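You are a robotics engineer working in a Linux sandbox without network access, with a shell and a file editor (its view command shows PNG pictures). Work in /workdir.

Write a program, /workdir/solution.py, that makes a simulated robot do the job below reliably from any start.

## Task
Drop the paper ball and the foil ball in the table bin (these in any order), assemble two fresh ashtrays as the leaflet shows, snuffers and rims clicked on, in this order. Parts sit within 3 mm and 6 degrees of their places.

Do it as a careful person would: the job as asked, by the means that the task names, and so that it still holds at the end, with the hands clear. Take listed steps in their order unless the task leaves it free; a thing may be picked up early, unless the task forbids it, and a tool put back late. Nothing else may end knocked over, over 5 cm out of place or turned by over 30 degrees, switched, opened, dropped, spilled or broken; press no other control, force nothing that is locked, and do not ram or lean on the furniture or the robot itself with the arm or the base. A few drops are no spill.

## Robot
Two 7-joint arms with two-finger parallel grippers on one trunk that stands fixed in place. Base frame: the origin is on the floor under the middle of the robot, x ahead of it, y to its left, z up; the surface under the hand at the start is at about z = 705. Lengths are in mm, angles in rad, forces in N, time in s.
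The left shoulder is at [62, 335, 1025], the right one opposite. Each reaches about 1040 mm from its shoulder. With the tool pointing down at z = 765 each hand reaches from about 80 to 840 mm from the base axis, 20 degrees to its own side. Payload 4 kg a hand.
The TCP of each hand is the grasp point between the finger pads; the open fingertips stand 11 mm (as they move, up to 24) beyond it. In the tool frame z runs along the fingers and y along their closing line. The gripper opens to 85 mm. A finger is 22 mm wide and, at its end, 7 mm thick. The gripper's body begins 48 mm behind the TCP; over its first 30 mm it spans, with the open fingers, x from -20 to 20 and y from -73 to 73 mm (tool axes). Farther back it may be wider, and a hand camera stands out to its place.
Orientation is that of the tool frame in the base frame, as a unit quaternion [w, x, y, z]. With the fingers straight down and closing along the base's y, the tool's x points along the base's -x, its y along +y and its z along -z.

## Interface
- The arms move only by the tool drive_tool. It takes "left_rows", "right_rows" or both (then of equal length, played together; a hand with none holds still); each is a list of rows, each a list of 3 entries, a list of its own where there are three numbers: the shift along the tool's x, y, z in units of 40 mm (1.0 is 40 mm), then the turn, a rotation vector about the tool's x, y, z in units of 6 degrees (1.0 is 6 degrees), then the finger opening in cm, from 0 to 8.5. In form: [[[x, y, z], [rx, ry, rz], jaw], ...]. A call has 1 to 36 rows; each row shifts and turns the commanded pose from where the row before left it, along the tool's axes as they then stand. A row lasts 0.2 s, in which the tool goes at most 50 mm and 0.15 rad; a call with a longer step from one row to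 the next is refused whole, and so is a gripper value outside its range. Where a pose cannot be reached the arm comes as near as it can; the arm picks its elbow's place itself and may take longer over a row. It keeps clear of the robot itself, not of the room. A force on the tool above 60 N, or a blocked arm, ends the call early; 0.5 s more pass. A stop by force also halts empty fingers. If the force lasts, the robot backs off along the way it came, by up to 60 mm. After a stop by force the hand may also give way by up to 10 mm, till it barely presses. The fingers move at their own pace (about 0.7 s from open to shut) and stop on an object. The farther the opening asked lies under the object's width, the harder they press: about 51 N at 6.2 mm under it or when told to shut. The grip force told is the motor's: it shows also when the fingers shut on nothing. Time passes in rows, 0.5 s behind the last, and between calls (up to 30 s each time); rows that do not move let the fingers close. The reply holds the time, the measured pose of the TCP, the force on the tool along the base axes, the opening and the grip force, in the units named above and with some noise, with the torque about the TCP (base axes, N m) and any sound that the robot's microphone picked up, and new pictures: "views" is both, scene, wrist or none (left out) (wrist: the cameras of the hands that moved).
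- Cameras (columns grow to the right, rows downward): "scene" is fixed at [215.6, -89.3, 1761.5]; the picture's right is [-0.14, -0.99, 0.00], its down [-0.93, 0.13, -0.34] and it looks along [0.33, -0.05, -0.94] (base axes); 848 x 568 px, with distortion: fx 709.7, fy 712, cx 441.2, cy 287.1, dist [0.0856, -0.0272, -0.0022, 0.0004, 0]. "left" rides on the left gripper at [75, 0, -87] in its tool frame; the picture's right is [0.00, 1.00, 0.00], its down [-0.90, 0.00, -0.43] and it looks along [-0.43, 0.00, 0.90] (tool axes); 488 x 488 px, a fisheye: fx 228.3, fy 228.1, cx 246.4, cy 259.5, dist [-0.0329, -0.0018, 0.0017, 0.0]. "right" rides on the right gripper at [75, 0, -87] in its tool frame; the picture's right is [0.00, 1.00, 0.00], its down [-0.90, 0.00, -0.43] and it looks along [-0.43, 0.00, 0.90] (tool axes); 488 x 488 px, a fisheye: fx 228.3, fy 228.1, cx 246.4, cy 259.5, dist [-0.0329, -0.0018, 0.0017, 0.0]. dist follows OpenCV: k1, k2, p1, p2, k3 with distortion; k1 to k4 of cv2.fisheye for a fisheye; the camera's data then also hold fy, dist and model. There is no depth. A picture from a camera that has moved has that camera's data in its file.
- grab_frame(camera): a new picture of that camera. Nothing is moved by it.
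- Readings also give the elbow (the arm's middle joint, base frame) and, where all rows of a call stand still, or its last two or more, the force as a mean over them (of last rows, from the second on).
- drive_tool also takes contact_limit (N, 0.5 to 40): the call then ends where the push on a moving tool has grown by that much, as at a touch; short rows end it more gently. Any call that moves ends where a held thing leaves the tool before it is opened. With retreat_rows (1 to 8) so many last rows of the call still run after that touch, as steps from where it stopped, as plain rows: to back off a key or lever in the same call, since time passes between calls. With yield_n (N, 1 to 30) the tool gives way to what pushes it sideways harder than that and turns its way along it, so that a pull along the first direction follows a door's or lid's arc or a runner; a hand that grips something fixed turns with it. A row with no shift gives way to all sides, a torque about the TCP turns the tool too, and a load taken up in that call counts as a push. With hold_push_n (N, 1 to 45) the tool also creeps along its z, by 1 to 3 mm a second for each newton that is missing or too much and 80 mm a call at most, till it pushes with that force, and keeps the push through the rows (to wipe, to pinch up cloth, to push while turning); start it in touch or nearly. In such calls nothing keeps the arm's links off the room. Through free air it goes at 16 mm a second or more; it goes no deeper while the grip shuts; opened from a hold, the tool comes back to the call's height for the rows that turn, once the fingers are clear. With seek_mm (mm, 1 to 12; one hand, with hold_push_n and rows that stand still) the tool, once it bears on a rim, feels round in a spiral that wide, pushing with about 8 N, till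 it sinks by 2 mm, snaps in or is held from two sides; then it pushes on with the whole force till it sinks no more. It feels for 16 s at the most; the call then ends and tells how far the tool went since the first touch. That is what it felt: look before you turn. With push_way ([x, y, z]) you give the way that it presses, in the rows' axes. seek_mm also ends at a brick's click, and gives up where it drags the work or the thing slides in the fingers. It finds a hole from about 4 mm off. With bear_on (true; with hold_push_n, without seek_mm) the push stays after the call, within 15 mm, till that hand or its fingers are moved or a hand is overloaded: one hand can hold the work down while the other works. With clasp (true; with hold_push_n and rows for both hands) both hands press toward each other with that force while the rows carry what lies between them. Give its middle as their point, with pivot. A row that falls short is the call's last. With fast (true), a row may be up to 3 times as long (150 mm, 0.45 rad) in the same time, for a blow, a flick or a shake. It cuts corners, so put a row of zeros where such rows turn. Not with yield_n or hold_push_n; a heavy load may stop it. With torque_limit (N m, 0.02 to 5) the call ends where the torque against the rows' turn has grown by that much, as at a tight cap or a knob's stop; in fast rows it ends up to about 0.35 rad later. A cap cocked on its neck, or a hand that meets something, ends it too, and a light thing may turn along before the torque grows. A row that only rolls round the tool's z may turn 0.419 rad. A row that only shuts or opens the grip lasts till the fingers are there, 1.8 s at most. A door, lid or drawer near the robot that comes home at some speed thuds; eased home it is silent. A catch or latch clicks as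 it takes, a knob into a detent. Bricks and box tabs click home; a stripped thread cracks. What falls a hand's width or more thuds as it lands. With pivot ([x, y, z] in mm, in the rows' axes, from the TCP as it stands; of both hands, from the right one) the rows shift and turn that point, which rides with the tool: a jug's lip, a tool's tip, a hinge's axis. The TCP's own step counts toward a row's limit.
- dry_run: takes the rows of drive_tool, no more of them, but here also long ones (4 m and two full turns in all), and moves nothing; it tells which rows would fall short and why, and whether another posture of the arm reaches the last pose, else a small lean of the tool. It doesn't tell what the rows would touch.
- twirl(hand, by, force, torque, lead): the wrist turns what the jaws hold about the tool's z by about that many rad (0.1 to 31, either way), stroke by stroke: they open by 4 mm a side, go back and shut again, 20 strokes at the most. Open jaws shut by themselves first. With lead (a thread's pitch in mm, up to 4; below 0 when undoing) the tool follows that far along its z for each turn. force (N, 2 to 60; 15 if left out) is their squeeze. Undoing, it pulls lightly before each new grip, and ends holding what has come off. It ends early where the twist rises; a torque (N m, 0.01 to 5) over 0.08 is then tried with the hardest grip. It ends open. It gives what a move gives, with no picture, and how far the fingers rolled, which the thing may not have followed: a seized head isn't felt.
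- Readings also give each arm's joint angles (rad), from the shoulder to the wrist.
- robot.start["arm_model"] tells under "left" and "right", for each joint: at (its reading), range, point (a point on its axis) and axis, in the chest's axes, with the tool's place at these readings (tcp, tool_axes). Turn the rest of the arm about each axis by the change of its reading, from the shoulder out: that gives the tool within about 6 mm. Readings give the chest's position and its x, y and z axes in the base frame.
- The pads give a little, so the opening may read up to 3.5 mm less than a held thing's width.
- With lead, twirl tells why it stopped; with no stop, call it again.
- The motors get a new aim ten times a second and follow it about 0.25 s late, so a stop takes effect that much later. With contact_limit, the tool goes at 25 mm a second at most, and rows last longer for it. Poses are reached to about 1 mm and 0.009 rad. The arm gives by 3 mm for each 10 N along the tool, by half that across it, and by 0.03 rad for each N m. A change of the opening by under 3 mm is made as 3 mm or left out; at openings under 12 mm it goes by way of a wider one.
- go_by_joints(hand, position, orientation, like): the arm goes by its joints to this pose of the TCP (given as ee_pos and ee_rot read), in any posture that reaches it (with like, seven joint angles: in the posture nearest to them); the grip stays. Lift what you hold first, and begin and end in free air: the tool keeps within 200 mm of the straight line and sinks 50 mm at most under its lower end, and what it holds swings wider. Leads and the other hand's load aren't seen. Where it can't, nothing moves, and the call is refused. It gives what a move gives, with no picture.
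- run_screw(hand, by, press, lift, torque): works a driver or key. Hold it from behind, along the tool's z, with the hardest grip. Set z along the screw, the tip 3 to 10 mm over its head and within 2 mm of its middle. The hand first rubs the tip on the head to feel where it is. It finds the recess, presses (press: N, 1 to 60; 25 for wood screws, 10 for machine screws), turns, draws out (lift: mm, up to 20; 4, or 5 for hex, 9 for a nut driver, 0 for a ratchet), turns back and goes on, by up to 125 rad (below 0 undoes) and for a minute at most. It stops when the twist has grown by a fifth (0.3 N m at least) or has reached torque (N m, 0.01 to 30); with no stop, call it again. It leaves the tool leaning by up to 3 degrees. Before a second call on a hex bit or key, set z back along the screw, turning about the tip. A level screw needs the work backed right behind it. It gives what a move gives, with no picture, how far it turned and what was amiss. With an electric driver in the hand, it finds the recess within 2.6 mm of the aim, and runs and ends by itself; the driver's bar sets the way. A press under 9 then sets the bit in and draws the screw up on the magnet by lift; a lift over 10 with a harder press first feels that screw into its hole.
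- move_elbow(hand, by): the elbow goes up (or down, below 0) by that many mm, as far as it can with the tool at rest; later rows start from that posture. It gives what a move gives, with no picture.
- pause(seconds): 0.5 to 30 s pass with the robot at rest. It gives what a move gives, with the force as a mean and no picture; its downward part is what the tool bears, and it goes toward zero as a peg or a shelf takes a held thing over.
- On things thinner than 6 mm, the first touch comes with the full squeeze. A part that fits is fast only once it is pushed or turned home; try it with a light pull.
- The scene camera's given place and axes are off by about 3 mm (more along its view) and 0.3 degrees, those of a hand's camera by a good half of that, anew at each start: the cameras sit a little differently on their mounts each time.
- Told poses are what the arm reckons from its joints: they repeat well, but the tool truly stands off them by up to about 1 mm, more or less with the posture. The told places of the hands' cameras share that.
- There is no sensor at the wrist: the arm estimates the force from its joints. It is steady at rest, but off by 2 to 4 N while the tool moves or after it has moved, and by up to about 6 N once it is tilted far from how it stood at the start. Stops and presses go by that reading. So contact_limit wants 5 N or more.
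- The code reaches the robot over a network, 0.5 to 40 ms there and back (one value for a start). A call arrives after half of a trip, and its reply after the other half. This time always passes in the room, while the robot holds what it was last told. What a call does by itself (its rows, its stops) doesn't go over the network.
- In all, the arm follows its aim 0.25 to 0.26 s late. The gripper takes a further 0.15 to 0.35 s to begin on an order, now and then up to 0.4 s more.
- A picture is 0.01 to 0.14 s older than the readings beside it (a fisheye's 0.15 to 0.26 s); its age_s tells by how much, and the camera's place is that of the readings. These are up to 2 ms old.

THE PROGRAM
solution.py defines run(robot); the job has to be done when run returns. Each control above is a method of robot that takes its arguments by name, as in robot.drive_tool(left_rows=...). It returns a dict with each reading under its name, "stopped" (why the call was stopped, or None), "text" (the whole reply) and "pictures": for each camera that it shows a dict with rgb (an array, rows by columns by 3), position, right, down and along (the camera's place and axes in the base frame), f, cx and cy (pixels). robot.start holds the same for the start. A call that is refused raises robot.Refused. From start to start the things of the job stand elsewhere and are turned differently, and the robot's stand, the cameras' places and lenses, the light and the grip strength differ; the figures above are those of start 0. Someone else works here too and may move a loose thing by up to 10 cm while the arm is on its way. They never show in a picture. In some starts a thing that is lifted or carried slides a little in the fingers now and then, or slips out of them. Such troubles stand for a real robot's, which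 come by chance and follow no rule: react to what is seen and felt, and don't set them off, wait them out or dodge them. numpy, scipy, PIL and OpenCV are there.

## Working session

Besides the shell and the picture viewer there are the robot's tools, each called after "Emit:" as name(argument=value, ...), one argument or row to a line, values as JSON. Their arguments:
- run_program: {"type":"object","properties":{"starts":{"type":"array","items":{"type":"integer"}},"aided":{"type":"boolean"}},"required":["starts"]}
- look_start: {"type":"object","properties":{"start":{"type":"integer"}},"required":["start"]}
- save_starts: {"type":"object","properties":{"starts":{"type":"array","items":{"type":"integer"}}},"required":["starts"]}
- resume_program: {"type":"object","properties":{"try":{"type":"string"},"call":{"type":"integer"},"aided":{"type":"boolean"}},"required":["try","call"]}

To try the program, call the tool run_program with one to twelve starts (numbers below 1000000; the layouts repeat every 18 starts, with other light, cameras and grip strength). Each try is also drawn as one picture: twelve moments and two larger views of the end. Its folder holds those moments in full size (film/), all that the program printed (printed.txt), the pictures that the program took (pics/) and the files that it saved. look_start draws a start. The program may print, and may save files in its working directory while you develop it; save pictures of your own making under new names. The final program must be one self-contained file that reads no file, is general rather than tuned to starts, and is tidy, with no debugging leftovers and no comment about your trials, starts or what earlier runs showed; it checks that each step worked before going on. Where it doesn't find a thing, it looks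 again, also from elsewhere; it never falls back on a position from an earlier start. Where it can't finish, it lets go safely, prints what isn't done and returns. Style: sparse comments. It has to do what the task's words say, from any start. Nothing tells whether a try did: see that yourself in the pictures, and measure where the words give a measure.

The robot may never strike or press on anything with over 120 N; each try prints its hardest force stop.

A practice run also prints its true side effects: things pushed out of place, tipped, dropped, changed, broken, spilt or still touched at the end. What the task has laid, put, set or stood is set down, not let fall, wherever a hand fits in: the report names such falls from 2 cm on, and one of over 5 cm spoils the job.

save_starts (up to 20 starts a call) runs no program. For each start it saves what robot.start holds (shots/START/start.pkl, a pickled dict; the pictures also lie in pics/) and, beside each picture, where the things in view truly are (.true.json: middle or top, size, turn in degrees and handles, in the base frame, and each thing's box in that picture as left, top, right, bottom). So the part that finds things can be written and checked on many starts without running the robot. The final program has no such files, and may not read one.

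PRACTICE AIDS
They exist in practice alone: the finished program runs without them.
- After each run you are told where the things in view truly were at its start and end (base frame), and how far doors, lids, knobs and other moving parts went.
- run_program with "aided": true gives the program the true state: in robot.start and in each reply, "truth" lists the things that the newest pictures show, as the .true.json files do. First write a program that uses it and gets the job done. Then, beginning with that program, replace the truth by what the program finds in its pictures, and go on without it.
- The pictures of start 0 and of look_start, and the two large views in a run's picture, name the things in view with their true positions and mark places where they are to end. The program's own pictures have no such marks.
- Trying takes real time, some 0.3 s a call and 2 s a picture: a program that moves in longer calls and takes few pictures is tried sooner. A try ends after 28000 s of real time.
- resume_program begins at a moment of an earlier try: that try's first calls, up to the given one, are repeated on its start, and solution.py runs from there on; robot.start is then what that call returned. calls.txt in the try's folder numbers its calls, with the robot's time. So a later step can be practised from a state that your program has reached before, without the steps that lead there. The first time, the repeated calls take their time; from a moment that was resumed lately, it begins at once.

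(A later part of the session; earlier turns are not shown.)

Emit:
run_program(
  starts=[38,42,43,44,47,48,49,50,51,52,53,39],
  aided=true,
)

```text
start 38: the program ran to its end; ended at 683 s after 485 calls; force stops 0; side effects: none; picture: runs/011_start38/film.png
truly, at the start (base frame, mm): paper ball middle [639.0, 138.0, 720.0], turned -98.0 degrees; table bin middle [629.0, -103.0, 755.0], turned -86.0 degrees; foil ball middle [591.0, 13.0, 716.0], turned -47.0 degrees; ashtray stand middle [480.0, 110.0, 716.0], turned -88.0 degrees; steel dish middle [372.0, 360.0, 730.0], turned 103.0 degrees; black liner middle [565.0, 299.0, 730.0], turned 169.0 degrees; steel grate middle [548.0, 410.0, 720.0], turned 163.0 degrees; steel dish middle [367.0, -92.0, 730.0], turned 54.0 degrees; black liner middle [508.0, -102.0, 731.0], turned -90.0 degrees; steel grate middle [508.0, -234.0, 720.0], turned -90.0 degrees; brass snuffer middle [390.0, 228.0, 714.0], turned 175.0 degrees; notched rim middle [424.0, 483.0, 720.0], turned 169.0 degrees; brass snuffer middle [489.0, -316.0, 714.0], turned 0.0 degrees; notched rim middle [393.0, -234.0, 720.0], turned 180.0 degrees; green parts board middle [448.0, -168.0, 709.0], turned -90.0 degrees; green parts board middle [448.0, 368.0, 709.0], turned -90.0 degrees
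truly, at the end (base frame, mm): paper ball middle [629.0, -72.0, 720.0], turned 147.0 degrees; table bin middle [629.0, -103.0, 755.0], turned -86.0 degrees; foil ball middle [617.0, -122.0, 720.0], turned -32.0 degrees; ashtray stand middle [480.0, 110.0, 716.0], turned -88.0 degrees; steel dish middle [478.0, 165.0, 738.0], turned 142.0 degrees; black liner middle [479.0, 165.0, 743.0], turned 129.0 degrees; steel grate middle [479.0, 165.0, 748.0], turned 93.0 degrees; steel dish middle [483.0, 54.0, 738.0], turned 76.0 degrees; black liner middle [483.0, 55.0, 743.0], turned -49.0 degrees; steel grate middle [483.0, 55.0, 748.0], turned -87.0 degrees; brass snuffer middle [479.0, 165.0, 764.0], turned -109.0 degrees; notched rim middle [478.0, 165.0, 757.0], turned 34.0 degrees; brass snuffer middle [483.0, 55.0, 764.0], turned 62.0 degrees; notched rim middle [483.0, 54.0, 757.0], turned -87.0 degrees; green parts board middle [448.0, -168.0, 709.0], turned -90.0 degrees; green parts board middle [448.0, 367.0, 709.0], turned -90.0 degrees
82 MISHAP the foil ball was missed; 323 turn grate; 486 snap20; 588 snap36; 631 snap20; 679 snap45

start 42: the program ran to its end; ended at 503 s after 360 calls; force stops 0; side effects: none; picture: runs/011_start42/film.png
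truly, at the start (base frame, mm): paper ball middle [639.0, 35.0, 720.0], turned -97.0 degrees; table bin middle [638.0, -185.0, 755.0], turned -90.0 degrees; foil ball middle [576.0, -89.0, 716.0], turned -28.0 degrees; ashtray stand middle [448.0, 16.0, 716.0], turned -97.0 degrees; steel dish middle [395.0, 215.0, 730.0], turned -87.0 degrees; black liner middle [512.0, 220.0, 731.0], turned -87.0 degrees; steel grate middle [509.0, 393.0, 720.0], turned -63.0 degrees; steel dish middle [358.0, -186.0, 730.0], turned 99.0 degrees; black liner middle [508.0, -202.0, 731.0], turned -90.0 degrees; steel grate middle [508.0, -334.0, 720.0], turned -90.0 degrees; brass snuffer middle [376.0, 282.0, 722.0], turned -80.0 degrees; notched rim middle [388.0, 389.0, 720.0], turned -7.0 degrees; brass snuffer middle [368.0, -296.0, 722.0], turned 2.0 degrees; notched rim middle [392.0, -387.0, 720.0], turned 156.0 degrees; green parts board middle [448.0, -268.0, 709.0], turned -90.0 degrees; green parts board middle [449.0, 283.0, 709.0], turned -87.0 degrees
truly, at the end (base frame, mm): paper ball middle [642.0, -212.0, 720.0], turned 127.0 degrees; table bin middle [638.0, -185.0, 755.0], turned -90.0 degrees; ashtray stand middle [448.0, 16.0, 716.0], turned -97.0 degrees; steel dish middle [456.0, 71.0, 738.0], turned -139.0 degrees; black liner middle [456.0, 71.0, 743.0], turned -137.0 degrees; steel grate middle [456.0, 71.0, 748.0], turned -97.0 degrees; steel dish middle [442.0, -39.0, 738.0], turned 100.0 degrees; black liner middle [442.0, -40.0, 743.0], turned -39.0 degrees; steel grate middle [442.0, -40.0, 748.0], turned -97.0 degrees; brass snuffer middle [456.0, 71.0, 764.0], turned -109.0 degrees; notched rim middle [456.0, 71.0, 757.0], turned -98.0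 degrees; brass snuffer middle [442.0, -40.0, 764.0], turned 62.0 degrees; notched rim middle [442.0, -39.0, 757.0], turned 146.0 degrees; green parts board middle [448.0, -268.0, 709.0], turned -90.0 degrees; green parts board middle [449.0, 283.0, 709.0], turned -87.0 degrees; ashtray middle [648.0, -397.0, 724.0], turned -166.0 degrees
101 MISHAP the paper ball is not where it was seen; 114 MISHAP the paper ball is not where it was seen; 371 snap28; 412 snap28; 453 snap20; 499 snap36

start 43: the program ran to its end; ended at 558 s after 382 calls; force stops 0; side effects: none; picture: runs/011_start43/film.png
truly, at the start (base frame, mm): paper ball middle [753.0, -65.0, 720.0], turned -90.0 degrees; table bin middle [731.0, -255.0, 755.0], turned -91.0 degrees; foil ball middle [697.0, -42.0, 716.0], turned 22.0 degrees; ashtray stand middle [570.0, -54.0, 716.0], turned -90.0 degrees; steel dish middle [490.0, 152.0, 730.0], turned -90.0 degrees; black liner middle [646.0, 134.0, 731.0], turned 19.0 degrees; steel grate middle [644.0, 273.0, 720.0], turned -87.0 degrees; steel dish middle [490.0, -252.0, 730.0], turned -90.0 degrees; black liner middle [608.0, -252.0, 731.0], turned -90.0 degrees; steel grate middle [608.0, -384.0, 720.0], turned -90.0 degrees; brass snuffer middle [602.0, 365.0, 714.0], turned 177.0 degrees; notched rim middle [469.0, 317.0, 719.0], turned -51.0 degrees; brass snuffer middle [552.0, -318.0, 722.0], turned 180.0 degrees; notched rim middle [465.0, -411.0, 720.0], turned -139.0 degrees; green parts board middle [548.0, 218.0, 709.0], turned -90.0 degrees; green parts board middle [548.0, -318.0, 709.0], turned -90.0 degrees
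truly, at the end (base frame, mm): table bin middle [731.0, -255.0, 755.0], turned -91.0 degrees; ashtray stand middle [570.0, -54.0, 716.0], turned -90.0 degrees; steel dish middle [571.0, 2.0, 738.0], turned -130.0 degrees; black liner middle [571.0, 2.0, 743.0], turned -21.0 degrees; steel grate middle [571.0, 3.0, 748.0], turned -90.0 degrees; steel dish middle [571.0, -109.0, 738.0], turned -59.0 degrees; black liner middle [571.0, -110.0, 743.0], turned -40.0 degrees; steel grate middle [571.0, -109.0, 748.0], turned -90.0 degrees; brass snuffer middle [571.0, 2.0, 764.0], turned -50.0 degrees; notched rim middle [571.0, 2.0, 757.0], turned -88.0 degrees; brass snuffer middle [571.0, -110.0, 764.0], turned -129.0 degrees; notched rim middle [571.0, -109.0, 757.0], turned -89.0 degrees; green parts board middle [548.0, 218.0, 709.0], turned -90.0 degrees; green parts board middle [548.0, -318.0, 709.0], turned -90.0 degrees; ashtray middle [748.0, -447.0, 724.0], turned -166.0 degrees; sponge middle [750.0, 430.0, 721.0]
362 snap28; 466 snap20; 513 snap45; 554 snap20

start 44: the program ran to its end; ended at 661 s after 456 calls; force stops 0; side effects: none; picture: runs/011_start44/film.png
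truly, at the start (base frame, mm): paper ball middle [530.0, -97.0, 720.0], turned -91.0 degrees; table bin middle [588.0, -285.0, 755.0], turned -90.0 degrees; foil ball middle [505.0, -161.0, 720.0], turned -105.0 degrees; ashtray stand middle [379.0, -99.0, 716.0], turned -91.0 degrees; steel dish middle [340.0, 102.0, 730.0], turned -90.0 degrees; black liner middle [458.0, 102.0, 731.0], turned -90.0 degrees; steel grate middle [489.0, 213.0, 720.0], turned -143.0 degrees; steel dish middle [335.0, -285.0, 730.0], turned -15.0 degrees; black liner middle [458.0, -302.0, 731.0], turned -90.0 degrees; steel grate middle [458.0, -434.0, 720.0], turned -90.0 degrees; brass snuffer middle [402.0, 168.0, 722.0], turned 180.0 degrees; notched rim middle [343.0, 234.0, 720.0], turned 180.0 degrees; brass snuffer middle [402.0, -368.0, 722.0], turned 180.0 degrees; notched rim middle [343.0, -434.0, 720.0], turned 180.0 degrees; green parts board middle [398.0, -368.0, 709.0], turned -90.0 degrees; paper scrap middle [604.0, -487.0, 715.0], its own corners [[611.0, -467.0, 717.0], [583.0, -483.0, 709.0], [598.0, -504.0, 710.0], [621.0, -488.0, 710.0]], 100% lying open
truly, at the end (base frame, mm): paper ball middle [609.0, -280.0, 721.0], turned -117.0 degrees; table bin middle [588.0, -285.0, 755.0], turned -90.0 degrees; foil ball middle [564.0, -301.0, 719.0], turned 104.0 degrees; ashtray stand middle [379.0, -98.0, 716.0], turned -94.0 degrees; steel dish middle [383.0, -43.0, 738.0], turned -121.0 degrees; black liner middle [384.0, -43.0, 743.0], turned -130.0 degrees; steel grate middle [383.0, -43.0, 748.0], turned 86.0 degrees; steel dish middle [376.0, -154.0, 738.0], turned 54.0 degrees; black liner middle [375.0, -153.0, 743.0], turned -41.0 degrees; steel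 grate middle [375.0, -153.0, 748.0], turned -94.0 degrees; brass snuffer middle [384.0, -43.0, 764.0], turned 176.0 degrees; notched rim middle [383.0, -43.0, 757.0], turned 145.0 degrees; brass snuffer middle [375.0, -153.0, 764.0], turned -140.0 degrees; notched rim middle [376.0, -154.0, 757.0], turned -94.0 degrees; green parts board middle [398.0, -368.0, 709.0], turned -90.0 degrees; green parts board middle [398.0, 168.0, 709.0], turned -90.0 degrees
106 MISHAP the paper ball is not where it was seen; 182 seek; 385 snap20; 403 MISHAP the snuffer slipped out; 458 MISHAP the lying snuffer slipped out; 564 snap28; 610 snap36; 657 snap45

start 47: the program ran to its end; ended at 646 s after 448 calls; force stops 0; side effects: none; picture: runs/011_start47/film.png
truly, at the start (base frame, mm): paper ball middle [676.0, 68.0, 720.0], turned -94.0 degrees; table bin middle [680.0, -143.0, 755.0], turned -95.0 degrees; foil ball middle [707.0, 12.0, 720.0], turned -109.0 degrees; ashtray stand middle [514.0, 44.0, 716.0], turned -85.0 degrees; steel dish middle [426.0, 229.0, 730.0], turned -13.0 degrees; black liner middle [590.0, 321.0, 731.0], turned 75.0 degrees; steel grate middle [558.0, 447.0, 719.0], turned 113.0 degrees; steel dish middle [440.0, -152.0, 730.0], turned -90.0 degrees; black liner middle [558.0, -152.0, 731.0], turned -90.0 degrees; steel grate middle [558.0, -284.0, 720.0], turned -90.0 degrees; brass snuffer middle [565.0, 170.0, 714.0], turned 160.0 degrees; notched rim middle [416.0, 441.0, 718.0], turned 120.0 degrees; brass snuffer middle [502.0, -218.0, 722.0], turned 180.0 degrees; notched rim middle [412.0, -293.0, 720.0], turned -116.0 degrees; green parts board middle [498.0, -218.0, 709.0], turned -90.0 degrees; green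 parts board middle [498.0, 318.0, 709.0], turned -90.0 degrees
truly, at the end (base frame, mm): paper ball middle [683.0, -176.0, 721.0], turned 77.0 degrees; table bin middle [680.0, -143.0, 755.0], turned -95.0 degrees; ashtray stand middle [514.0, 44.0, 716.0], turned -85.0 degrees; steel dish middle [510.0, 99.0, 738.0], turned -42.0 degrees; black liner middle [511.0, 99.0, 743.0], turned 25.0 degrees; steel grate middle [511.0, 99.0, 748.0], turned 96.0 degrees; steel dish middle [519.0, -11.0, 738.0], turned -58.0 degrees; black liner middle [520.0, -11.0, 743.0], turned -49.0 degrees; steel grate middle [520.0, -11.0, 748.0], turned -85.0 degrees; brass snuffer middle [511.0, 99.0, 764.0], turned 155.0 degrees; notched rim middle [510.0, 99.0, 757.0], turned 34.0 degrees; brass snuffer middle [520.0, -11.0, 764.0], turned -130.0 degrees; notched rim middle [519.0, -11.0, 757.0], turned -85.0 degrees; green parts board middle [502.0, 314.0, 709.0], turned -88.0 degrees; green parts board middle [498.0, -218.0, 709.0], turned -90.0 degrees; ashtray middle [698.0, -347.0, 724.0], turned -166.0 degrees
116 MISHAP the paper ball was missed; 380 snap28; 511 snap20; 550 MISHAP the fingers do not get round the rim; 562 MISHAP the fingers do not get round the rim; 580 turn rim; 592 snap28; 641 snap45

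start 48: the program ran to its end; ended at 509 s after 372 calls; force stops 0; side effects: none; picture: runs/011_start48/film.png
truly, at the start (base frame, mm): paper ball middle [577.0, 14.0, 720.0], turned -77.0 degrees; table bin middle [631.0, -167.0, 755.0], turned -86.0 degrees; foil ball middle [565.0, -34.0, 720.0], turned 19.0 degrees; ashtray stand middle [428.0, -5.0, 716.0], turned -90.0 degrees; steel dish middle [390.0, 202.0, 730.0], turned -90.0 degrees; black liner middle [532.0, 221.0, 731.0], turned -31.0 degrees; steel grate middle [546.0, 355.0, 720.0], turned 61.0 degrees; steel dish middle [379.0, -224.0, 730.0], turned -87.0 degrees; black liner middle [491.0, -201.0, 731.0], turned -165.0 degrees; steel grate middle [498.0, -393.0, 720.0], turned 2.0 degrees; brass snuffer middle [452.0, 268.0, 722.0], turned 180.0 degrees; notched rim middle [402.0, 370.0, 720.0], turned 27.0 degrees; brass snuffer middle [533.0, -273.0, 722.0], turned 12.0 degrees; notched rim middle [371.0, -400.0, 719.0], turned 4.0 degrees; green parts board middle [441.0, -287.0, 709.0], turned -87.0 degrees; green parts board middle [448.0, 268.0, 709.0], turned -90.0 degrees
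truly, at the end (base frame, mm): table bin middle [631.0, -167.0, 755.0], turned -86.0 degrees; foil ball middle [650.0, -195.0, 720.0], turned 117.0 degrees; ashtray stand middle [428.0, -5.0, 716.0], turned -90.0 degrees; steel dish middle [429.0, 50.0, 738.0], turned -140.0 degrees; black liner middle [429.0, 50.0, 743.0], turned -81.0 degrees; steel grate middle [429.0, 50.0, 748.0], turned 90.0 degrees; steel dish middle [429.0, -60.0, 738.0], turned -68.0 degrees; black liner middle [428.0, -61.0, 743.0], turned -124.0 degrees; steel grate middle [429.0, -61.0, 748.0], turned 90.0 degrees; brass snuffer middle [429.0, 50.0, 764.0], turned 129.0 degrees; notched rim middle [429.0, 50.0, 757.0], turned -89.0 degrees; brass snuffer middle [428.0, -61.0, 764.0], turned 62.0 degrees; notched rim middle [429.0, -60.0, 757.0], turned 30.0 degrees; green parts board middle [441.0, -287.0, 709.0], turned -87.0 degrees; green parts board middle [448.0, 268.0, 709.0], turned -90.0 degrees; ashtray middle [648.0, -397.0, 724.0], turned -166.0 degrees
112 MISHAP the paper ball was missed; 376 snap28; 412 snap12; 459 snap28; 506 snap28

start 49: the program ran to its end; ended at 533 s after 374 calls; force stops 0; side effects: none; picture: runs/011_start49/film.png
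truly, at the start (base frame, mm): paper ball middle [767.0, -60.0, 720.0], turned -91.0 degrees; table bin middle [720.0, -286.0, 755.0], turned -91.0 degrees; foil ball middle [783.0, -187.0, 716.0], turned 36.0 degrees; ashtray stand middle [573.0, -100.0, 716.0], turned -90.0 degrees; steel dish middle [522.0, 88.0, 730.0], turned -95.0 degrees; black liner middle [646.0, 94.0, 731.0], turned -60.0 degrees; steel grate middle [613.0, 256.0, 720.0], turned -77.0 degrees; steel dish middle [484.0, -291.0, 730.0], turned -91.0 degrees; black liner middle [602.0, -293.0, 731.0], turned -91.0 degrees; steel grate middle [599.0, -425.0, 720.0], turned -91.0 degrees; brass snuffer middle [552.0, 168.0, 722.0], turned 180.0 degrees; notched rim middle [467.0, 221.0, 720.0], turned -113.0 degrees; brass snuffer middle [544.0, -358.0, 722.0], turned 179.0 degrees; notched rim middle [477.0, -452.0, 720.0], turned -118.0 degrees; green parts board middle [548.0, 168.0, 709.0], turned -90.0 degrees; green parts board middle [540.0, -358.0, 709.0], turned -91.0 degrees
truly, at the end (base frame, mm): table bin middle [720.0, -286.0, 755.0], turned -91.0 degrees; ashtray stand middle [574.0, -100.0, 716.0], turned -90.0 degrees; steel dish middle [574.0, -45.0, 738.0], turned -120.0 degrees; black liner middle [575.0, -45.0, 743.0], turned -87.0 degrees; steel grate middle [574.0, -45.0, 748.0], turned -89.0 degrees; steel dish middle [574.0, -156.0, 738.0], turned -61.0 degrees; black liner middle [575.0, -157.0, 743.0], turned -51.0 degrees; steel grate middle [575.0, -156.0, 748.0], turned -89.0 degrees; brass snuffer middle [575.0, -45.0, 764.0], turned 130.0 degrees; notched rim middle [574.0, -45.0, 757.0], turned 150.0 degrees; brass snuffer middle [575.0, -157.0, 764.0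], turned -139.0 degrees; notched rim middle [574.0, -156.0, 757.0], turned -89.0 degrees; green parts board middle [548.0, 168.0, 709.0], turned -90.0 degrees; green parts board middle [540.0, -358.0, 709.0], turned -91.0 degrees; ashtray middle [748.0, -497.0, 724.0], turned -166.0 degrees; sponge middle [750.0, 380.0, 721.0]
353 snap28; 394 seek; 412 turn grate; 425 snap28; 468 snap28; 516 turn rim; 529 snap20

start 50: the program ran to its end; ended at 480 s after 353 calls; force stops 0; side effects: none; picture: runs/011_start50/film.png
truly, at the start (base frame, mm): paper ball middle [752.0, -121.0, 720.0], turned -58.0 degrees; table bin middle [730.0, -309.0, 755.0], turned -89.0 degrees; foil ball middle [691.0, -120.0, 716.0], turned -163.0 degrees; ashtray stand middle [523.0, -109.0, 716.0], turned -90.0 degrees; steel dish middle [490.0, 102.0, 730.0], turned -90.0 degrees; black liner middle [662.0, 99.0, 730.0], turned 146.0 degrees; steel grate middle [640.0, 287.0, 720.0], turned -178.0 degrees; steel dish middle [486.0, -305.0, 730.0], turned -89.0 degrees; black liner middle [604.0, -304.0, 731.0], turned -89.0 degrees; steel grate middle [606.0, -436.0, 720.0], turned -89.0 degrees; brass snuffer middle [465.0, 175.0, 722.0], turned -46.0 degrees; notched rim middle [486.0, 301.0, 719.0], turned 15.0 degrees; brass snuffer middle [549.0, -370.0, 722.0], turned -179.0 degrees; notched rim middle [478.0, -468.0, 720.0], turned -26.0 degrees; green parts board middle [545.0, -370.0, 709.0], turned -89.0 degrees; green parts board middle [548.0, 168.0, 709.0], turned -90.0 degrees
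truly, at the end (base frame, mm): paper ball middle [734.0, -283.0, 721.0], turned -9.0 degrees; table bin middle [730.0, -309.0, 755.0], turned -89.0 degrees; foil ball middle [734.0, -315.0, 721.0], turned -171.0 degrees; ashtray stand middle [524.0, -109.0, 716.0], turned -90.0 degrees; steel dish middle [524.0, -53.0, 738.0], turned -121.0 degrees; black liner middle [525.0, -53.0, 743.0], turned 97.0 degrees; steel grate middle [525.0, -53.0, 748.0], turned 91.0 degrees; steel dish middle [525.0, -165.0, 738.0], turned -39.0 degrees; black liner middle [526.0, -165.0, 743.0], turned -49.0 degrees; steel grate middle [526.0, -165.0, 748.0], turned -89.0 degrees; brass snuffer middle [525.0, -53.0, 764.0], turned -96.0 degrees; notched rim middle [524.0, -53.0, 757.0], turned -90.0 degrees; brass snuffer middle [526.0, -165.0, 764.0], turned -139.0 degrees; notched rim middle [525.0, -165.0, 757.0], turned 34.0 degrees; green parts board middle [548.0, 168.0, 709.0], turned -90.0 degrees; green parts board middle [545.0, -370.0, 709.0], turned -89.0 degrees
347 snap20; 387 snap36; 433 snap45; 476 snap28

start 51: the program ran to its end; ended at 282 s after 202 calls; force stops 0; side effects: none; picture: runs/011_start51/film.png
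truly, at the start (base frame, mm): paper ball middle [559.0, 10.0, 720.0], turned -101.0 degrees; table bin middle [574.0, -200.0, 755.0], turned -93.0 degrees; foil ball middle [647.0, 19.0, 716.0], turned 167.0 degrees; ashtray stand middle [400.0, 4.0, 716.0], turned -90.0 degrees; steel dish middle [340.0, 202.0, 730.0], turned -90.0 degrees; black liner middle [458.0, 202.0, 731.0], turned -90.0 degrees; steel grate middle [505.0, 314.0, 720.0], turned 160.0 degrees; steel dish middle [336.0, -190.0, 730.0], turned -91.0 degrees; black liner middle [454.0, -191.0, 731.0], turned -91.0 degrees; steel grate middle [452.0, -323.0, 720.0], turned -91.0 degrees; brass snuffer middle [437.0, 410.0, 714.0], turned -5.0 degrees; notched rim middle [328.0, 331.0, 720.0], turned -68.0 degrees; brass snuffer middle [368.0, -273.0, 722.0], turned -140.0 degrees; notched rim middle [316.0, -386.0, 718.0], turned -3.0 degrees; green parts board middle [393.0, -256.0, 709.0], turned -91.0 degrees; paper scrap middle [604.0, -387.0, 715.0], its own corners [[611.0, -367.0, 717.0], [583.0, -383.0, 709.0], [598.0, -404.0, 710.0], [621.0, -388.0, 710.0]], 100% lying open
truly, at the end (base frame, mm): paper ball middle [540.0, -205.0, 720.0], turned -20.0 degrees; table bin middle [574.0, -200.0, 755.0], turned -93.0 degrees; foil ball middle [596.0, -190.0, 719.0], turned -5.0 degrees; ashtray stand middle [400.0, 4.0, 716.0], turned -90.0 degrees; steel dish middle [399.0, 59.0, 738.0], turned -131.0 degrees; black liner middle [350.0, 190.0, 731.0], turned -109.0 degrees; steel grate middle [506.0, 314.0, 720.0], turned 160.0 degrees; steel dish middle [401.0, -52.0, 738.0], turned -61.0 degrees; black liner middle [401.0, -52.0, 743.0], turned -41.0 degrees; steel grate middle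 [452.0, -323.0, 720.0], turned -91.0 degrees; brass snuffer middle [437.0, 410.0, 714.0], turned -5.0 degrees; notched rim middle [328.0, 331.0, 720.0], turned -68.0 degrees; brass snuffer middle [368.0, -273.0, 722.0], turned -140.0 degrees; notched rim middle [316.0, -386.0, 718.0], turned -3.0 degrees; green parts board middle [398.0, 268.0, 709.0], turned -90.0 degrees; green parts board middle [393.0, -256.0, 709.0], turned -91.0 degrees
Stopped, as the stand was not found. Not done: the left liner, the right grate, the left grate, the right snuffer, the left snuffer, the right rim, the left rim.
100 MISHAP the paper ball is not where it was seen

start 52: the program ran to its end; ended at 551 s after 394 calls; force stops 0; side effects: none; picture: runs/011_start52/film.png
truly, at the start (base frame, mm): paper ball middle [629.0, 67.0, 720.0], turned -58.0 degrees; table bin middle [621.0, -132.0, 755.0], turned -88.0 degrees; foil ball middle [657.0, 23.0, 720.0], turned -58.0 degrees; ashtray stand middle [454.0, 46.0, 716.0], turned -96.0 degrees; steel dish middle [390.0, 252.0, 730.0], turned -90.0 degrees; black liner middle [508.0, 252.0, 731.0], turned -90.0 degrees; steel grate middle [554.0, 370.0, 720.0], turned 22.0 degrees; steel dish middle [367.0, -142.0, 730.0], turned 86.0 degrees; black liner middle [496.0, -153.0, 731.0], turned -91.0 degrees; steel grate middle [495.0, -285.0, 720.0], turned -91.0 degrees; brass snuffer middle [468.0, 349.0, 722.0], turned 49.0 degrees; notched rim middle [385.0, 435.0, 720.0], turned -178.0 degrees; brass snuffer middle [440.0, -219.0, 722.0], turned 179.0 degrees; notched rim middle [355.0, -313.0, 720.0], turned 33.0 degrees; green parts board middle [448.0, 318.0, 709.0], turned -90.0 degrees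; green parts board middle [436.0, -219.0, 709.0], turned -91.0 degrees
truly, at the end (base frame, mm): table bin middle [621.0, -132.0, 755.0], turned -88.0 degrees; foil ball middle [615.0, -97.0, 720.0], turned -35.0 degrees; ashtray stand middle [454.0, 47.0, 716.0], turned -96.0 degrees; steel dish middle [461.0, 102.0, 738.0], turned -151.0 degrees; black liner middle [462.0, 102.0, 743.0], turned -140.0 degrees; steel grate middle [461.0, 102.0, 748.0], turned -96.0 degrees; steel dish middle [448.0, -9.0, 738.0], turned 119.0 degrees; black liner middle [448.0, -10.0, 743.0], turned -50.0 degrees; steel grate middle [448.0, -10.0, 748.0], turned -95.0 degrees; brass snuffer middle [462.0, 102.0, 764.0], turned -2.0 degrees; notched rim middle [461.0, 102.0, 757.0], turned 25.0 degrees; brass snuffer middle [448.0, -10.0, 764.0], turned -138.0 degrees; notched rim middle [448.0, -9.0, 757.0], turned 146.0 degrees; green parts board middle [448.0, 318.0, 709.0], turned -90.0 degrees; green parts board middle [436.0, -219.0, 709.0], turned -91.0 degrees; ashtray middle [648.0, -347.0, 724.0], turned -166.0 degrees
296 turn grate; 374 snap28; 413 snap28; 460 snap28; 479 MISHAP the rim slipped out; 499 MISHAP the rim slipped out; 547 snap36

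start 53: the program ran to its end; ended at 513 s after 362 calls; force stops 0; side effects: none; picture: runs/011_start53/film.png
truly, at the start (base frame, mm): paper ball middle [751.0, -42.0, 720.0], turned -61.0 degrees; table bin middle [729.0, -235.0, 755.0], turned -92.0 degrees; foil ball middle [777.0, -87.0, 720.0], turned -61.0 degrees; ashtray stand middle [557.0, -52.0, 716.0], turned -88.0 degrees; steel dish middle [474.0, 140.0, 730.0], turned 86.0 degrees; black liner middle [605.0, 137.0, 731.0], turned 154.0 degrees; steel grate middle [642.0, 289.0, 720.0], turned -88.0 degrees; steel dish middle [490.0, -252.0, 730.0], turned -90.0 degrees; black liner middle [608.0, -252.0, 731.0], turned -90.0 degrees; steel grate middle [608.0, -384.0, 720.0], turned -90.0 degrees; brass snuffer middle [583.0, 214.0, 722.0], turned -176.0 degrees; notched rim middle [454.0, 351.0, 718.0], turned 149.0 degrees; brass snuffer middle [506.0, -340.0, 722.0], turned 53.0 degrees; notched rim middle [493.0, -439.0, 720.0], turned -1.0 degrees; green parts board middle [548.0, -318.0, 709.0], turned -90.0 degrees
truly, at the end (base frame, mm): table bin middle [729.0, -235.0, 755.0], turned -92.0 degrees; ashtray stand middle [558.0, -52.0, 716.0], turned -88.0 degrees; steel dish middle [556.0, 4.0, 738.0], turned 51.0 degrees; black liner middle [556.0, 3.0, 743.0], turned 120.0 degrees; steel grate middle [556.0, 3.0, 748.0], turned -82.0 degrees; steel dish middle [561.0, -107.0, 738.0], turned -40.0 degrees; black liner middle [561.0, -107.0, 743.0], turned -40.0 degrees; steel grate middle [561.0, -107.0, 748.0], turned -87.0 degrees; brass snuffer middle [556.0, 3.0, 764.0], turned 138.0 degrees; notched rim middle [556.0, 4.0, 757.0], turned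 32.0 degrees; brass snuffer middle [561.0, -107.0, 764.0], turned 104.0 degrees; notched rim middle [561.0, -107.0, 757.0], turned 32.0 degrees; green parts board middle [536.0, 222.0, 709.0], turned -89.0 degrees; green parts board middle [548.0, -318.0, 709.0], turned -90.0 degrees; ashtray middle [748.0, -447.0, 724.0], turned -166.0 degrees; paper scrap middle [754.0, -437.0, 715.0], its own corners [[761.0, -417.0, 717.0], [733.0, -433.0, 709.0], [748.0, -455.0, 710.0], [771.0, -438.0, 710.0]], 100% lying open
350 snap20; 389 snap28; 432 snap28; 478 seek; 495 turn rim; 509 snap28

start 39: the program ran to its end; ended at 529 s after 366 calls; force stops 0; side effects: none; picture: runs/011_start39/film.png
truly, at the start (base frame, mm): paper ball middle [575.0, -94.0, 720.0], turned -90.0 degrees; table bin middle [578.0, -280.0, 755.0], turned -85.0 degrees; foil ball middle [633.0, -186.0, 716.0], turned 102.0 degrees; ashtray stand middle [420.0, -97.0, 716.0], turned 81.0 degrees; steel dish middle [340.0, 102.0, 730.0], turned -90.0 degrees; black liner middle [509.0, 114.0, 731.0], turned 93.0 degrees; steel grate middle [453.0, 267.0, 720.0], turned -8.0 degrees; steel dish middle [313.0, -317.0, 730.0], turned -46.0 degrees; black liner middle [458.0, -302.0, 731.0], turned -90.0 degrees; steel grate middle [458.0, -434.0, 720.0], turned -90.0 degrees; brass snuffer middle [402.0, 168.0, 722.0], turned 180.0 degrees; notched rim middle [343.0, 234.0, 720.0], turned 180.0 degrees; brass snuffer middle [402.0, -368.0, 722.0], turned 180.0 degrees; notched rim middle [321.0, -479.0, 719.0], turned -128.0 degrees; green parts board middle [398.0, -368.0, 709.0], turned -90.0 degrees; paper tissue middle [625.0, 160.0, 706.0], its own corners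 [[709.0, 264.0, 706.0], [521.0, 244.0, 705.0], [541.0, 55.0, 706.0], [729.0, 75.0, 706.0]], 100% lying open
truly, at the end (base frame, mm): paper ball middle [579.0, -264.0, 721.0], turned -40.0 degrees; table bin middle [578.0, -280.0, 755.0], turned -85.0 degrees; foil ball middle [575.0, -307.0, 720.0], turned -72.0 degrees; ashtray stand middle [421.0, -97.0, 716.0], turned 81.0 degrees; steel dish middle [430.0, -42.0, 738.0], turned -120.0 degrees; black liner middle [431.0, -43.0, 743.0], turned 44.0 degrees; steel grate middle [431.0, -43.0, 748.0], turned -98.0 degrees; steel dish middle [413.0, -151.0, 738.0], turned 96.0 degrees; black liner middle [414.0, -151.0, 743.0], turned -39.0 degrees; steel grate middle [414.0, -151.0, 748.0], turned -88.0 degrees; brass snuffer middle [431.0, -43.0, 764.0], turned 140.0 degrees; notched rim middle [430.0, -42.0, 757.0], turned 140.0 degrees; brass snuffer middle [414.0, -151.0, 764.0], turned -139.0 degrees; notched rim middle [413.0, -151.0, 757.0], turned 24.0 degrees; green parts board middle [398.0, -368.0, 709.0], turned -90.0 degrees; green parts board middle [398.0, 168.0, 709.0], turned -90.0 degrees
109 MISHAP the paper ball is not where it was seen; 119 MISHAP the paper ball is not where it was seen; 377 snap28; 414 snap28; 464 seek; 482 snap28; 525 snap36
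```

```bash
cd /workdir/runs; tail -32 011_start51/log.txt | cut -c1-220; echo; tail -62 011_start39/log.txt | head -32| cut -c1-260; echo; tail -42 011_start53/log.txt | cut -c1-260
```

```text
 197.0 c137  look 31 locate right [ 457.3 -191.6  891.8] yaw 10 twist -0.22 [ 0.   0.6 -0.4  2.2  0.5  0.5 -0.7]
 197.0 c137 located liner [ 454.5 -190.9  731.4] tilt 0.5 sc 0.89 ERR [0.5 0.1 0.4] true tilt 0 yaw -91.0
 199.4 c140  look 32 pick_part right [ 530.5 -177.5  905.8] yaw 10 twist -0.18 [ 0.   0.6 -0.5  1.9  0.4  0.7 -0.6]
 199.4 c140 measured liner [ 454.4 -190.8  731.5] tilt 0.0 sc 0.91 ERR [0.4 0.2 0.5] true tilt 0 yaw -91.0
 203.5 c142  feel False [ 454.1 -190.9  756.2] left [-0.3 -0.1 -0.6] F [ 2.1 -1.   1.2] None
 205.2 c143  grip 0.0 11.7 59.0
 209.0 c147  look 33 place_part right [399.  -60.  905.4] yaw 60 twist 0.42 [ 0.1  0.6 -0.7  2.1  0.6  0.7 -0.2]
 209.0 c147 load [  0.1  -0.1 -43.9] [0.5 0. ] liner [ 358.9 -124.6  791.5] tilt 0.2 sc 0.93 ERR [-0.1  0.4 -0.5] true tilt 0 yaw -41.0
 209.0 c147 seat [400.7 -51.6 721. ] [-1.9 -0.4  0. ] angle -167.7
 217.1 c151  feel True [401.3 -51.6 768.6] left [0.9 0.3 7.7] F [ 1.  -1.4  1.9] foot 724.7
 218.7 c152  grip 19.7 20.5 0.1
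 222.9 c156  look 34 fit_part right [405.9 -50.9 900.8] yaw 50 twist 0.21 [ 0.2  0.6 -0.6  2.1  0.6  0.6 -0.4]
 222.9 c156 seated liner [401.3 -51.8 743.5] tilt 0.0 sc 1.00 ERR [0.3 0.2 0.5] true tilt 0 yaw -41.0
 225.7 c157 DONE right liner cpu 15 

 228.7 c160  look 35 locate left [458.1 202.  890.5] yaw -10 twist 0.19 [ 0.5  0.5  0.2  2.2 -0.2  0.5  0.1]
 228.7 c160 located liner [459.4 201.5 730.4] tilt 2.1 sc 0.87 ERR [ 1.4 -0.5 -0.6] true tilt 0 yaw -90.0
 231.1 c163  look 36 pick_part left [536.6 189.4 902.9] yaw -10 twist 0.14 [ 0.4  0.6  0.2  1.9 -0.2  0.7  0.1]
 231.1 c163 measured liner [459.  201.5 731.5] tilt 0.0 sc 0.78 ERR [ 1.  -0.5  0.5] true tilt 0 yaw -90.0
 235.3 c165  feel False [459.3 202.  757.4] left [0.3 0.5 0.6] F [-0.6  0.4  0.4] None
 237.0 c166  grip 0.0 11.7 58.9
 241.2 c170  look 37 place_part left [512.  -15.8 905.9] yaw -80 twist -0.82 [ 0.5  0.7 -0.1  1.6  0.1  0.8  0.8]
 241.2 c170 load [ -0.1   0.1 -44.8] [-1.7 -0. ] liner [498.   57.4 792. ] tilt 1.7 sc 0.56 ERR [ 0.   0.4 -0. ] true tilt 0 yaw -159.0
 244.1 c173  look 38 find_stand left [457.5 -37.6 965.3] yaw -60 twist -0.34 [ 0.7  0.6  0.   1.7 -0.   0.9  0.4]
 246.8 c176  look 39 find_stand left [456.4  52.2 966. ] yaw -50 twist -0.29 [ 0.6  0.5  0.   1.9 -0.   0.8  0.3]
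 249.8 c179  look 40 find_stand left [376.8 -37.6 966. ] yaw -50 twist -0.00 [ 0.9  0.4  0.   1.9 -0.   0.8  0. ]
 253.2 c182  look 41 find_stand left [537.7 -38.6 965. ] yaw -50 twist -0.23 [ 0.7  0.7  0.   1.4 -0.   1.   0.3]
 256.3 c185  look 42 find_stand left [ 457.4 -128.1  965.4] yaw -50 twist -0.01 [ 0.9  0.7  0.   1.4 -0.   1.   0. ]
 260.2 c188  look 43 find_stand left [397.3 142.2 964.8] yaw -40 twist -0.22 [ 0.5  0.3  0.1  2.2 -0.   0.7  0.3]
 264.9 c191  look 44 find_stand left [ 517.4 -197.5  967.4] yaw -40 twist 0.19 [ 0.9  0.9  0.1  1.  -0.1  1.2 -0.1]
 274.3 c196  feel True [351.6 189.4 757.9] left [ 0.2  0.2 10.1] F [0.  1.3 2.7] foot 713.1
 275.8 c197  grip 19.7 20.5 0.1

 401.7 c291  grip 27.6 28.3 0.0
 405.7 c295  look 56 fit_part left [428.6 -40.4 899.9] yaw -60 twist -0.29 [ 0.6  0.7 -0.2  1.8  0.2  0.7  0.1]
 405.7 c295 seated snuffer [428.9 -43.4 765.3] tilt 0.0 sc 0.65 ERR [-0.1 -0.4  0.3] true tilt 0 yaw 140.0
 405.7 c295 aligned True grate [428.9 -43.4 748. ] tilt 0.0 sc 0.00 yaw 81.8 ERR [-0.1 -0.4 -0. ] true tilt 0 yaw -98.0
 410.2 c297  feel True [428.4 -43.8 798.5] left [-0.5 -0.4  8.5] F [ 0.7 -0.9  2.7] None
 411.5 c298  push 12 [428.8, -43.8, 798.2] [-1.1  0.4 12.7]
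 412.8 c299  push 20 [429.1, -44.1, 797.7] [-2.8  2.1 19.7]
 414.1 c300  push 28 [428.6, -43.7, 796.6] [-5.   6.  29.3]
 414.1 c300 HEARD snap {'hold_push_n': 28}
 417.8 c302 DONE left snuffer cpu 25 

 421.9 c305  look 57 locate right [ 321.9 -476.7  891.8] yaw 50 twist 1.63 [-1.1  0.5 -0.4  2.3  0.5  0.4  1.1]
 421.9 c305 located rim [ 321.2 -477.7  717.3] tilt 5.9 sc 0.84 ERR [ 0.2  1.3 -1.7] true tilt 8 yaw -128.0
 426.3 c308  look 58 pick_part right [ 397.7 -506.8  870.5] yaw -40 twist -0.31 [-0.6  0.5 -0.1  2.3 -0.2  0.3 -0. ]
 426.3 c308 measured rim [ 321.2 -477.7  718. ] tilt 7.4 sc 0.71 yaw -10.6 ERR [ 0.2  1.3 -1. ] true tilt 8 yaw -128.0
 431.9 c312  feel False [ 346.9 -457.1  744.7] left [-1.  -0.2  0.2] F [-0.3  1.7  1.5] None
 433.6 c313  grip 10.0 19.9 51.7
 434.3 c314  choose place_part cost 18.8 [ 375.3 -158.9  780.1] [ -0.    0.    0.  101.9]
 440.0 c317  look 59 place_part right [ 413.9 -160.2  899.2] yaw 102 twist 1.51 [-0.2  0.6 -0.6  2.   0.6  0.7  1. ]
 440.0 c317 load [  0.2 -36.9 -28.7] [-1.1  0. ] rim [ 464.9 -227.1  789.5] tilt 1.0 sc 0.51 yaw 141.3 ERR [-1.1  0.9  0.5] true tilt 1 yaw 23.0
 440.0 c317 seat [ 411.5 -150.9  721.1] [0.2 0.7 0.1] angle -98.8
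 446.7 c321  feel True [ 375.7 -158.9  783.8] left [ 0.3 -0.7 13.1] F [ 0.3  1.2 -0.3] foot 755.2
 464.2 c322  push 8 [376.4, -157.8, 778.9] [-6.6 -1.3  9. ]
 464.2 c322 SEEK 5, 0.658, 0.536, 0.642] | right_elbow: [313.0, -297.1, 1360.0] | right joints allow a turn about the tool's z of: [5.411, -2.967] | the right tool went since the first touch: [1.3, 0.7, -0.1] | chest position: [-0.4, -0.0, 1024.7] | chest axes
 466.6 c323  grip 27.9 28.0 0.0
 471.6 c327  look 60 fit_part right [ 412.  -150.8  901. ] yaw 40 twist 0.27 [ 0.2  0.5 -0.3  2.2  0.3  0.5 -0. ]
 471.6 c327 seated rim [ 412.7 -150.   757.5] tilt 0.0 sc 0.71 ERR [-0.3  1.  -0.5] true tilt 0 yaw 24.0
 471.6 c327 aligned True rim [ 412.7 -150.   757.5] tilt 0.0 sc 0.71 yaw 23.7 ERR [-0.3  1.  -0.5] true tilt 0 yaw 24.0
 471.6 c327  choose press cost 39.3 [ 412.7 -150.   791. ] [-0.  0.  0. 40.]
 477.1 c331  feel True [ 412.5 -150.2  783.5] left [-0.2 -0.2  8.5] F [-0.4  0.3  2.7] None
 478.4 c332  push 12 [412.7, -150.2, 783.3] [-2.1 -0.9 11.7]
 479.7 c333  push 20 [413.0, -150.4, 783.0] [-3.7 -2.1 20.2]

 421.6 c309  choose press cost 39.3 [ 559.5 -106.7  791. ] [-0.  0.  0. 30.]
 427.3 c313  feel True [ 559.6 -106.9  783. ] left [ 0.1 -0.2  8. ] F [-1.8 -0.3  3.6] None
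 428.6 c314  push 12 [559.8, -106.5, 782.7] [-4.2 -0.8 12.3]
 430.4 c315  push 20 [559.8, -106.0, 783.3] [-5.8 -1.5 18.1]
 431.7 c316  push 28 [559.3, -106.2, 781.8] [-10.2  -2.7  28.2]
 431.7 c316 HEARD snap {'hold_push_n': 28}
 432.8 c317 STOP stopped in row 3 (right hand): the held thing left the tool; the commanded pose is now the measured one
 435.5 c318 DONE right rim cpu 23 

 438.9 c321  look 57 locate left [454.6 350.9 888.6] yaw 0 twist -0.05 [-0.   0.5  0.   2.2 -0.   0.4  0.1]
 438.9 c321 located rim [454.7 350.5 717.5] tilt 7.9 sc 0.97 ERR [ 0.7 -0.5 -0.5] true tilt 7 yaw 149.0
 441.4 c324  look 58 pick_part left [531.8 342.9 868.6] yaw 10 twist 0.22 [-0.1  0.6 -0.1  2.  -0.2  0.5  0.1]
 441.4 c324 measured rim [454.5 350.4 717.4] tilt 7.0 sc 0.89 yaw 28.4 ERR [ 0.5 -0.6 -0.6] true tilt 7 yaw 149.0
 446.6 c328  feel False [460.6 317.2 744.2] left [0.8 0.3 0.3] F [ 3.4 -0.7  0. ] None
 448.3 c329  grip 10.0 20.5 41.9
 449.0 c330  choose place_part cost 18.3 [519.1  13.9 780.2] [  -0.     0.     0.  -105.7]
 453.9 c333  look 59 place_part left [558.   14.7 896.9] yaw -106 twist -1.39 [ 0.2  0.9 -0.4  1.3  0.4  1.   1.1]
 453.9 c333 load [  0.6  36.9 -29.2] [-2.3 -0. ] rim [612.4  76.4 790.1] tilt 2.3 sc 0.51 yaw -87.4 ERR [-0.6  0.4  0.1] true tilt 1 yaw 31.0
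 453.9 c333 seat [556.2   3.7 720.9] [ 1.5 -0.9 -0.1] angle -87.5
 460.5 c337  feel True [520.6  12.6 784.6] left [ 0.  -0.5 13.4] F [ 1.  -1.2 -0.8] foot 755.3
 477.8 c338  push 8 [519.9, 15.5, 779.7] [-1.6  2.5  9.4]
 477.8 c338 SEEK 147, 2.005, 0.063, 0.812, 0.283] | right_elbow: [176.0, -394.1, 1424.0] | left joints allow a turn about the tool's z of: [2.443, -5.061] | the left tool went since the first touch: [-0.7, 2.7, -1.1] | chest position: [-0.3, 0.2, 1024.8] | che
 479.7 c339  grip 28.0 27.9 0.0
 485.3 c344  look 60 fit_part left [555.4   5.9 897.6] yaw -50 twist -0.32 [ 0.4  0.8 -0.2  1.5  0.2  0.9  0.2]
 485.3 c344 seated rim [555.1   5.  757.5] tilt 0.0 sc 0.77 ERR [ 0.1  1.  -0.5] true tilt 0 yaw 28.0
 485.3 c344  choose grasp cost 84.8 [583.2  28.7 779.8] [ -0.   0.   0. -50.]
 489.7 c346  feel False [582.6  29.3 779.9] left [-0.6  0.6  0.1] F [ 3.5 -0.7  0.4] None
 491.4 c347  grip 10.0 20.5 42.7
 494.2 c349  grip 28.5 28.4 0.1
 494.9 c350 aligned False rim [555.1   5.  757.5] tilt 0.0 sc 0.77 yaw 27.6 ERR [ 0.1  1.  -0.5] true tilt 0 yaw 28.0
 498.3 c353  look 61 fit_part left [554.8   5.4 898.3] yaw -40 twist -0.13 [ 0.5  0.8 -0.1  1.6  0.1  0.8  0. ]
 498.3 c353 seated rim [555.1   4.4 757.5] tilt 0.0 sc 0.67 ERR [ 0.1  0.4 -0.5] true tilt 0 yaw 33.0
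 498.3 c353 aligned True rim [555.1   4.4 757.5] tilt 0.0 sc 0.67 yaw 32.7 ERR [ 0.1  0.4 -0.5] true tilt 0 yaw 33.0
 498.3 c353  choose press cost 39.3 [555.1   4.4 791. ] [ -0.   0.   0. -40.]
 503.9 c357  feel True [554.8   4.8 783.6] left [-0.3  0.4  8.6] F [ 2.1 -1.7  0.3] None
 505.3 c358  push 12 [555.3, 4.4, 783.2] [-0.3  0.8 12.4]
 507.6 c359  push 20 [557.2, 3.7, 783.5] [-1.7  1.4 19.8]
 509.0 c360  push 28 [556.8, 3.5, 782.0] [-6.1  5.1 31.7]
 509.0 c360 HEARD snap {'hold_push_n': 28}
 509.9 c361 STOP stopped in row 2 (left hand): the held thing left the tool; the commanded pose is now the measured one
 512.8 c362 DONE left rim cpu 25 
```

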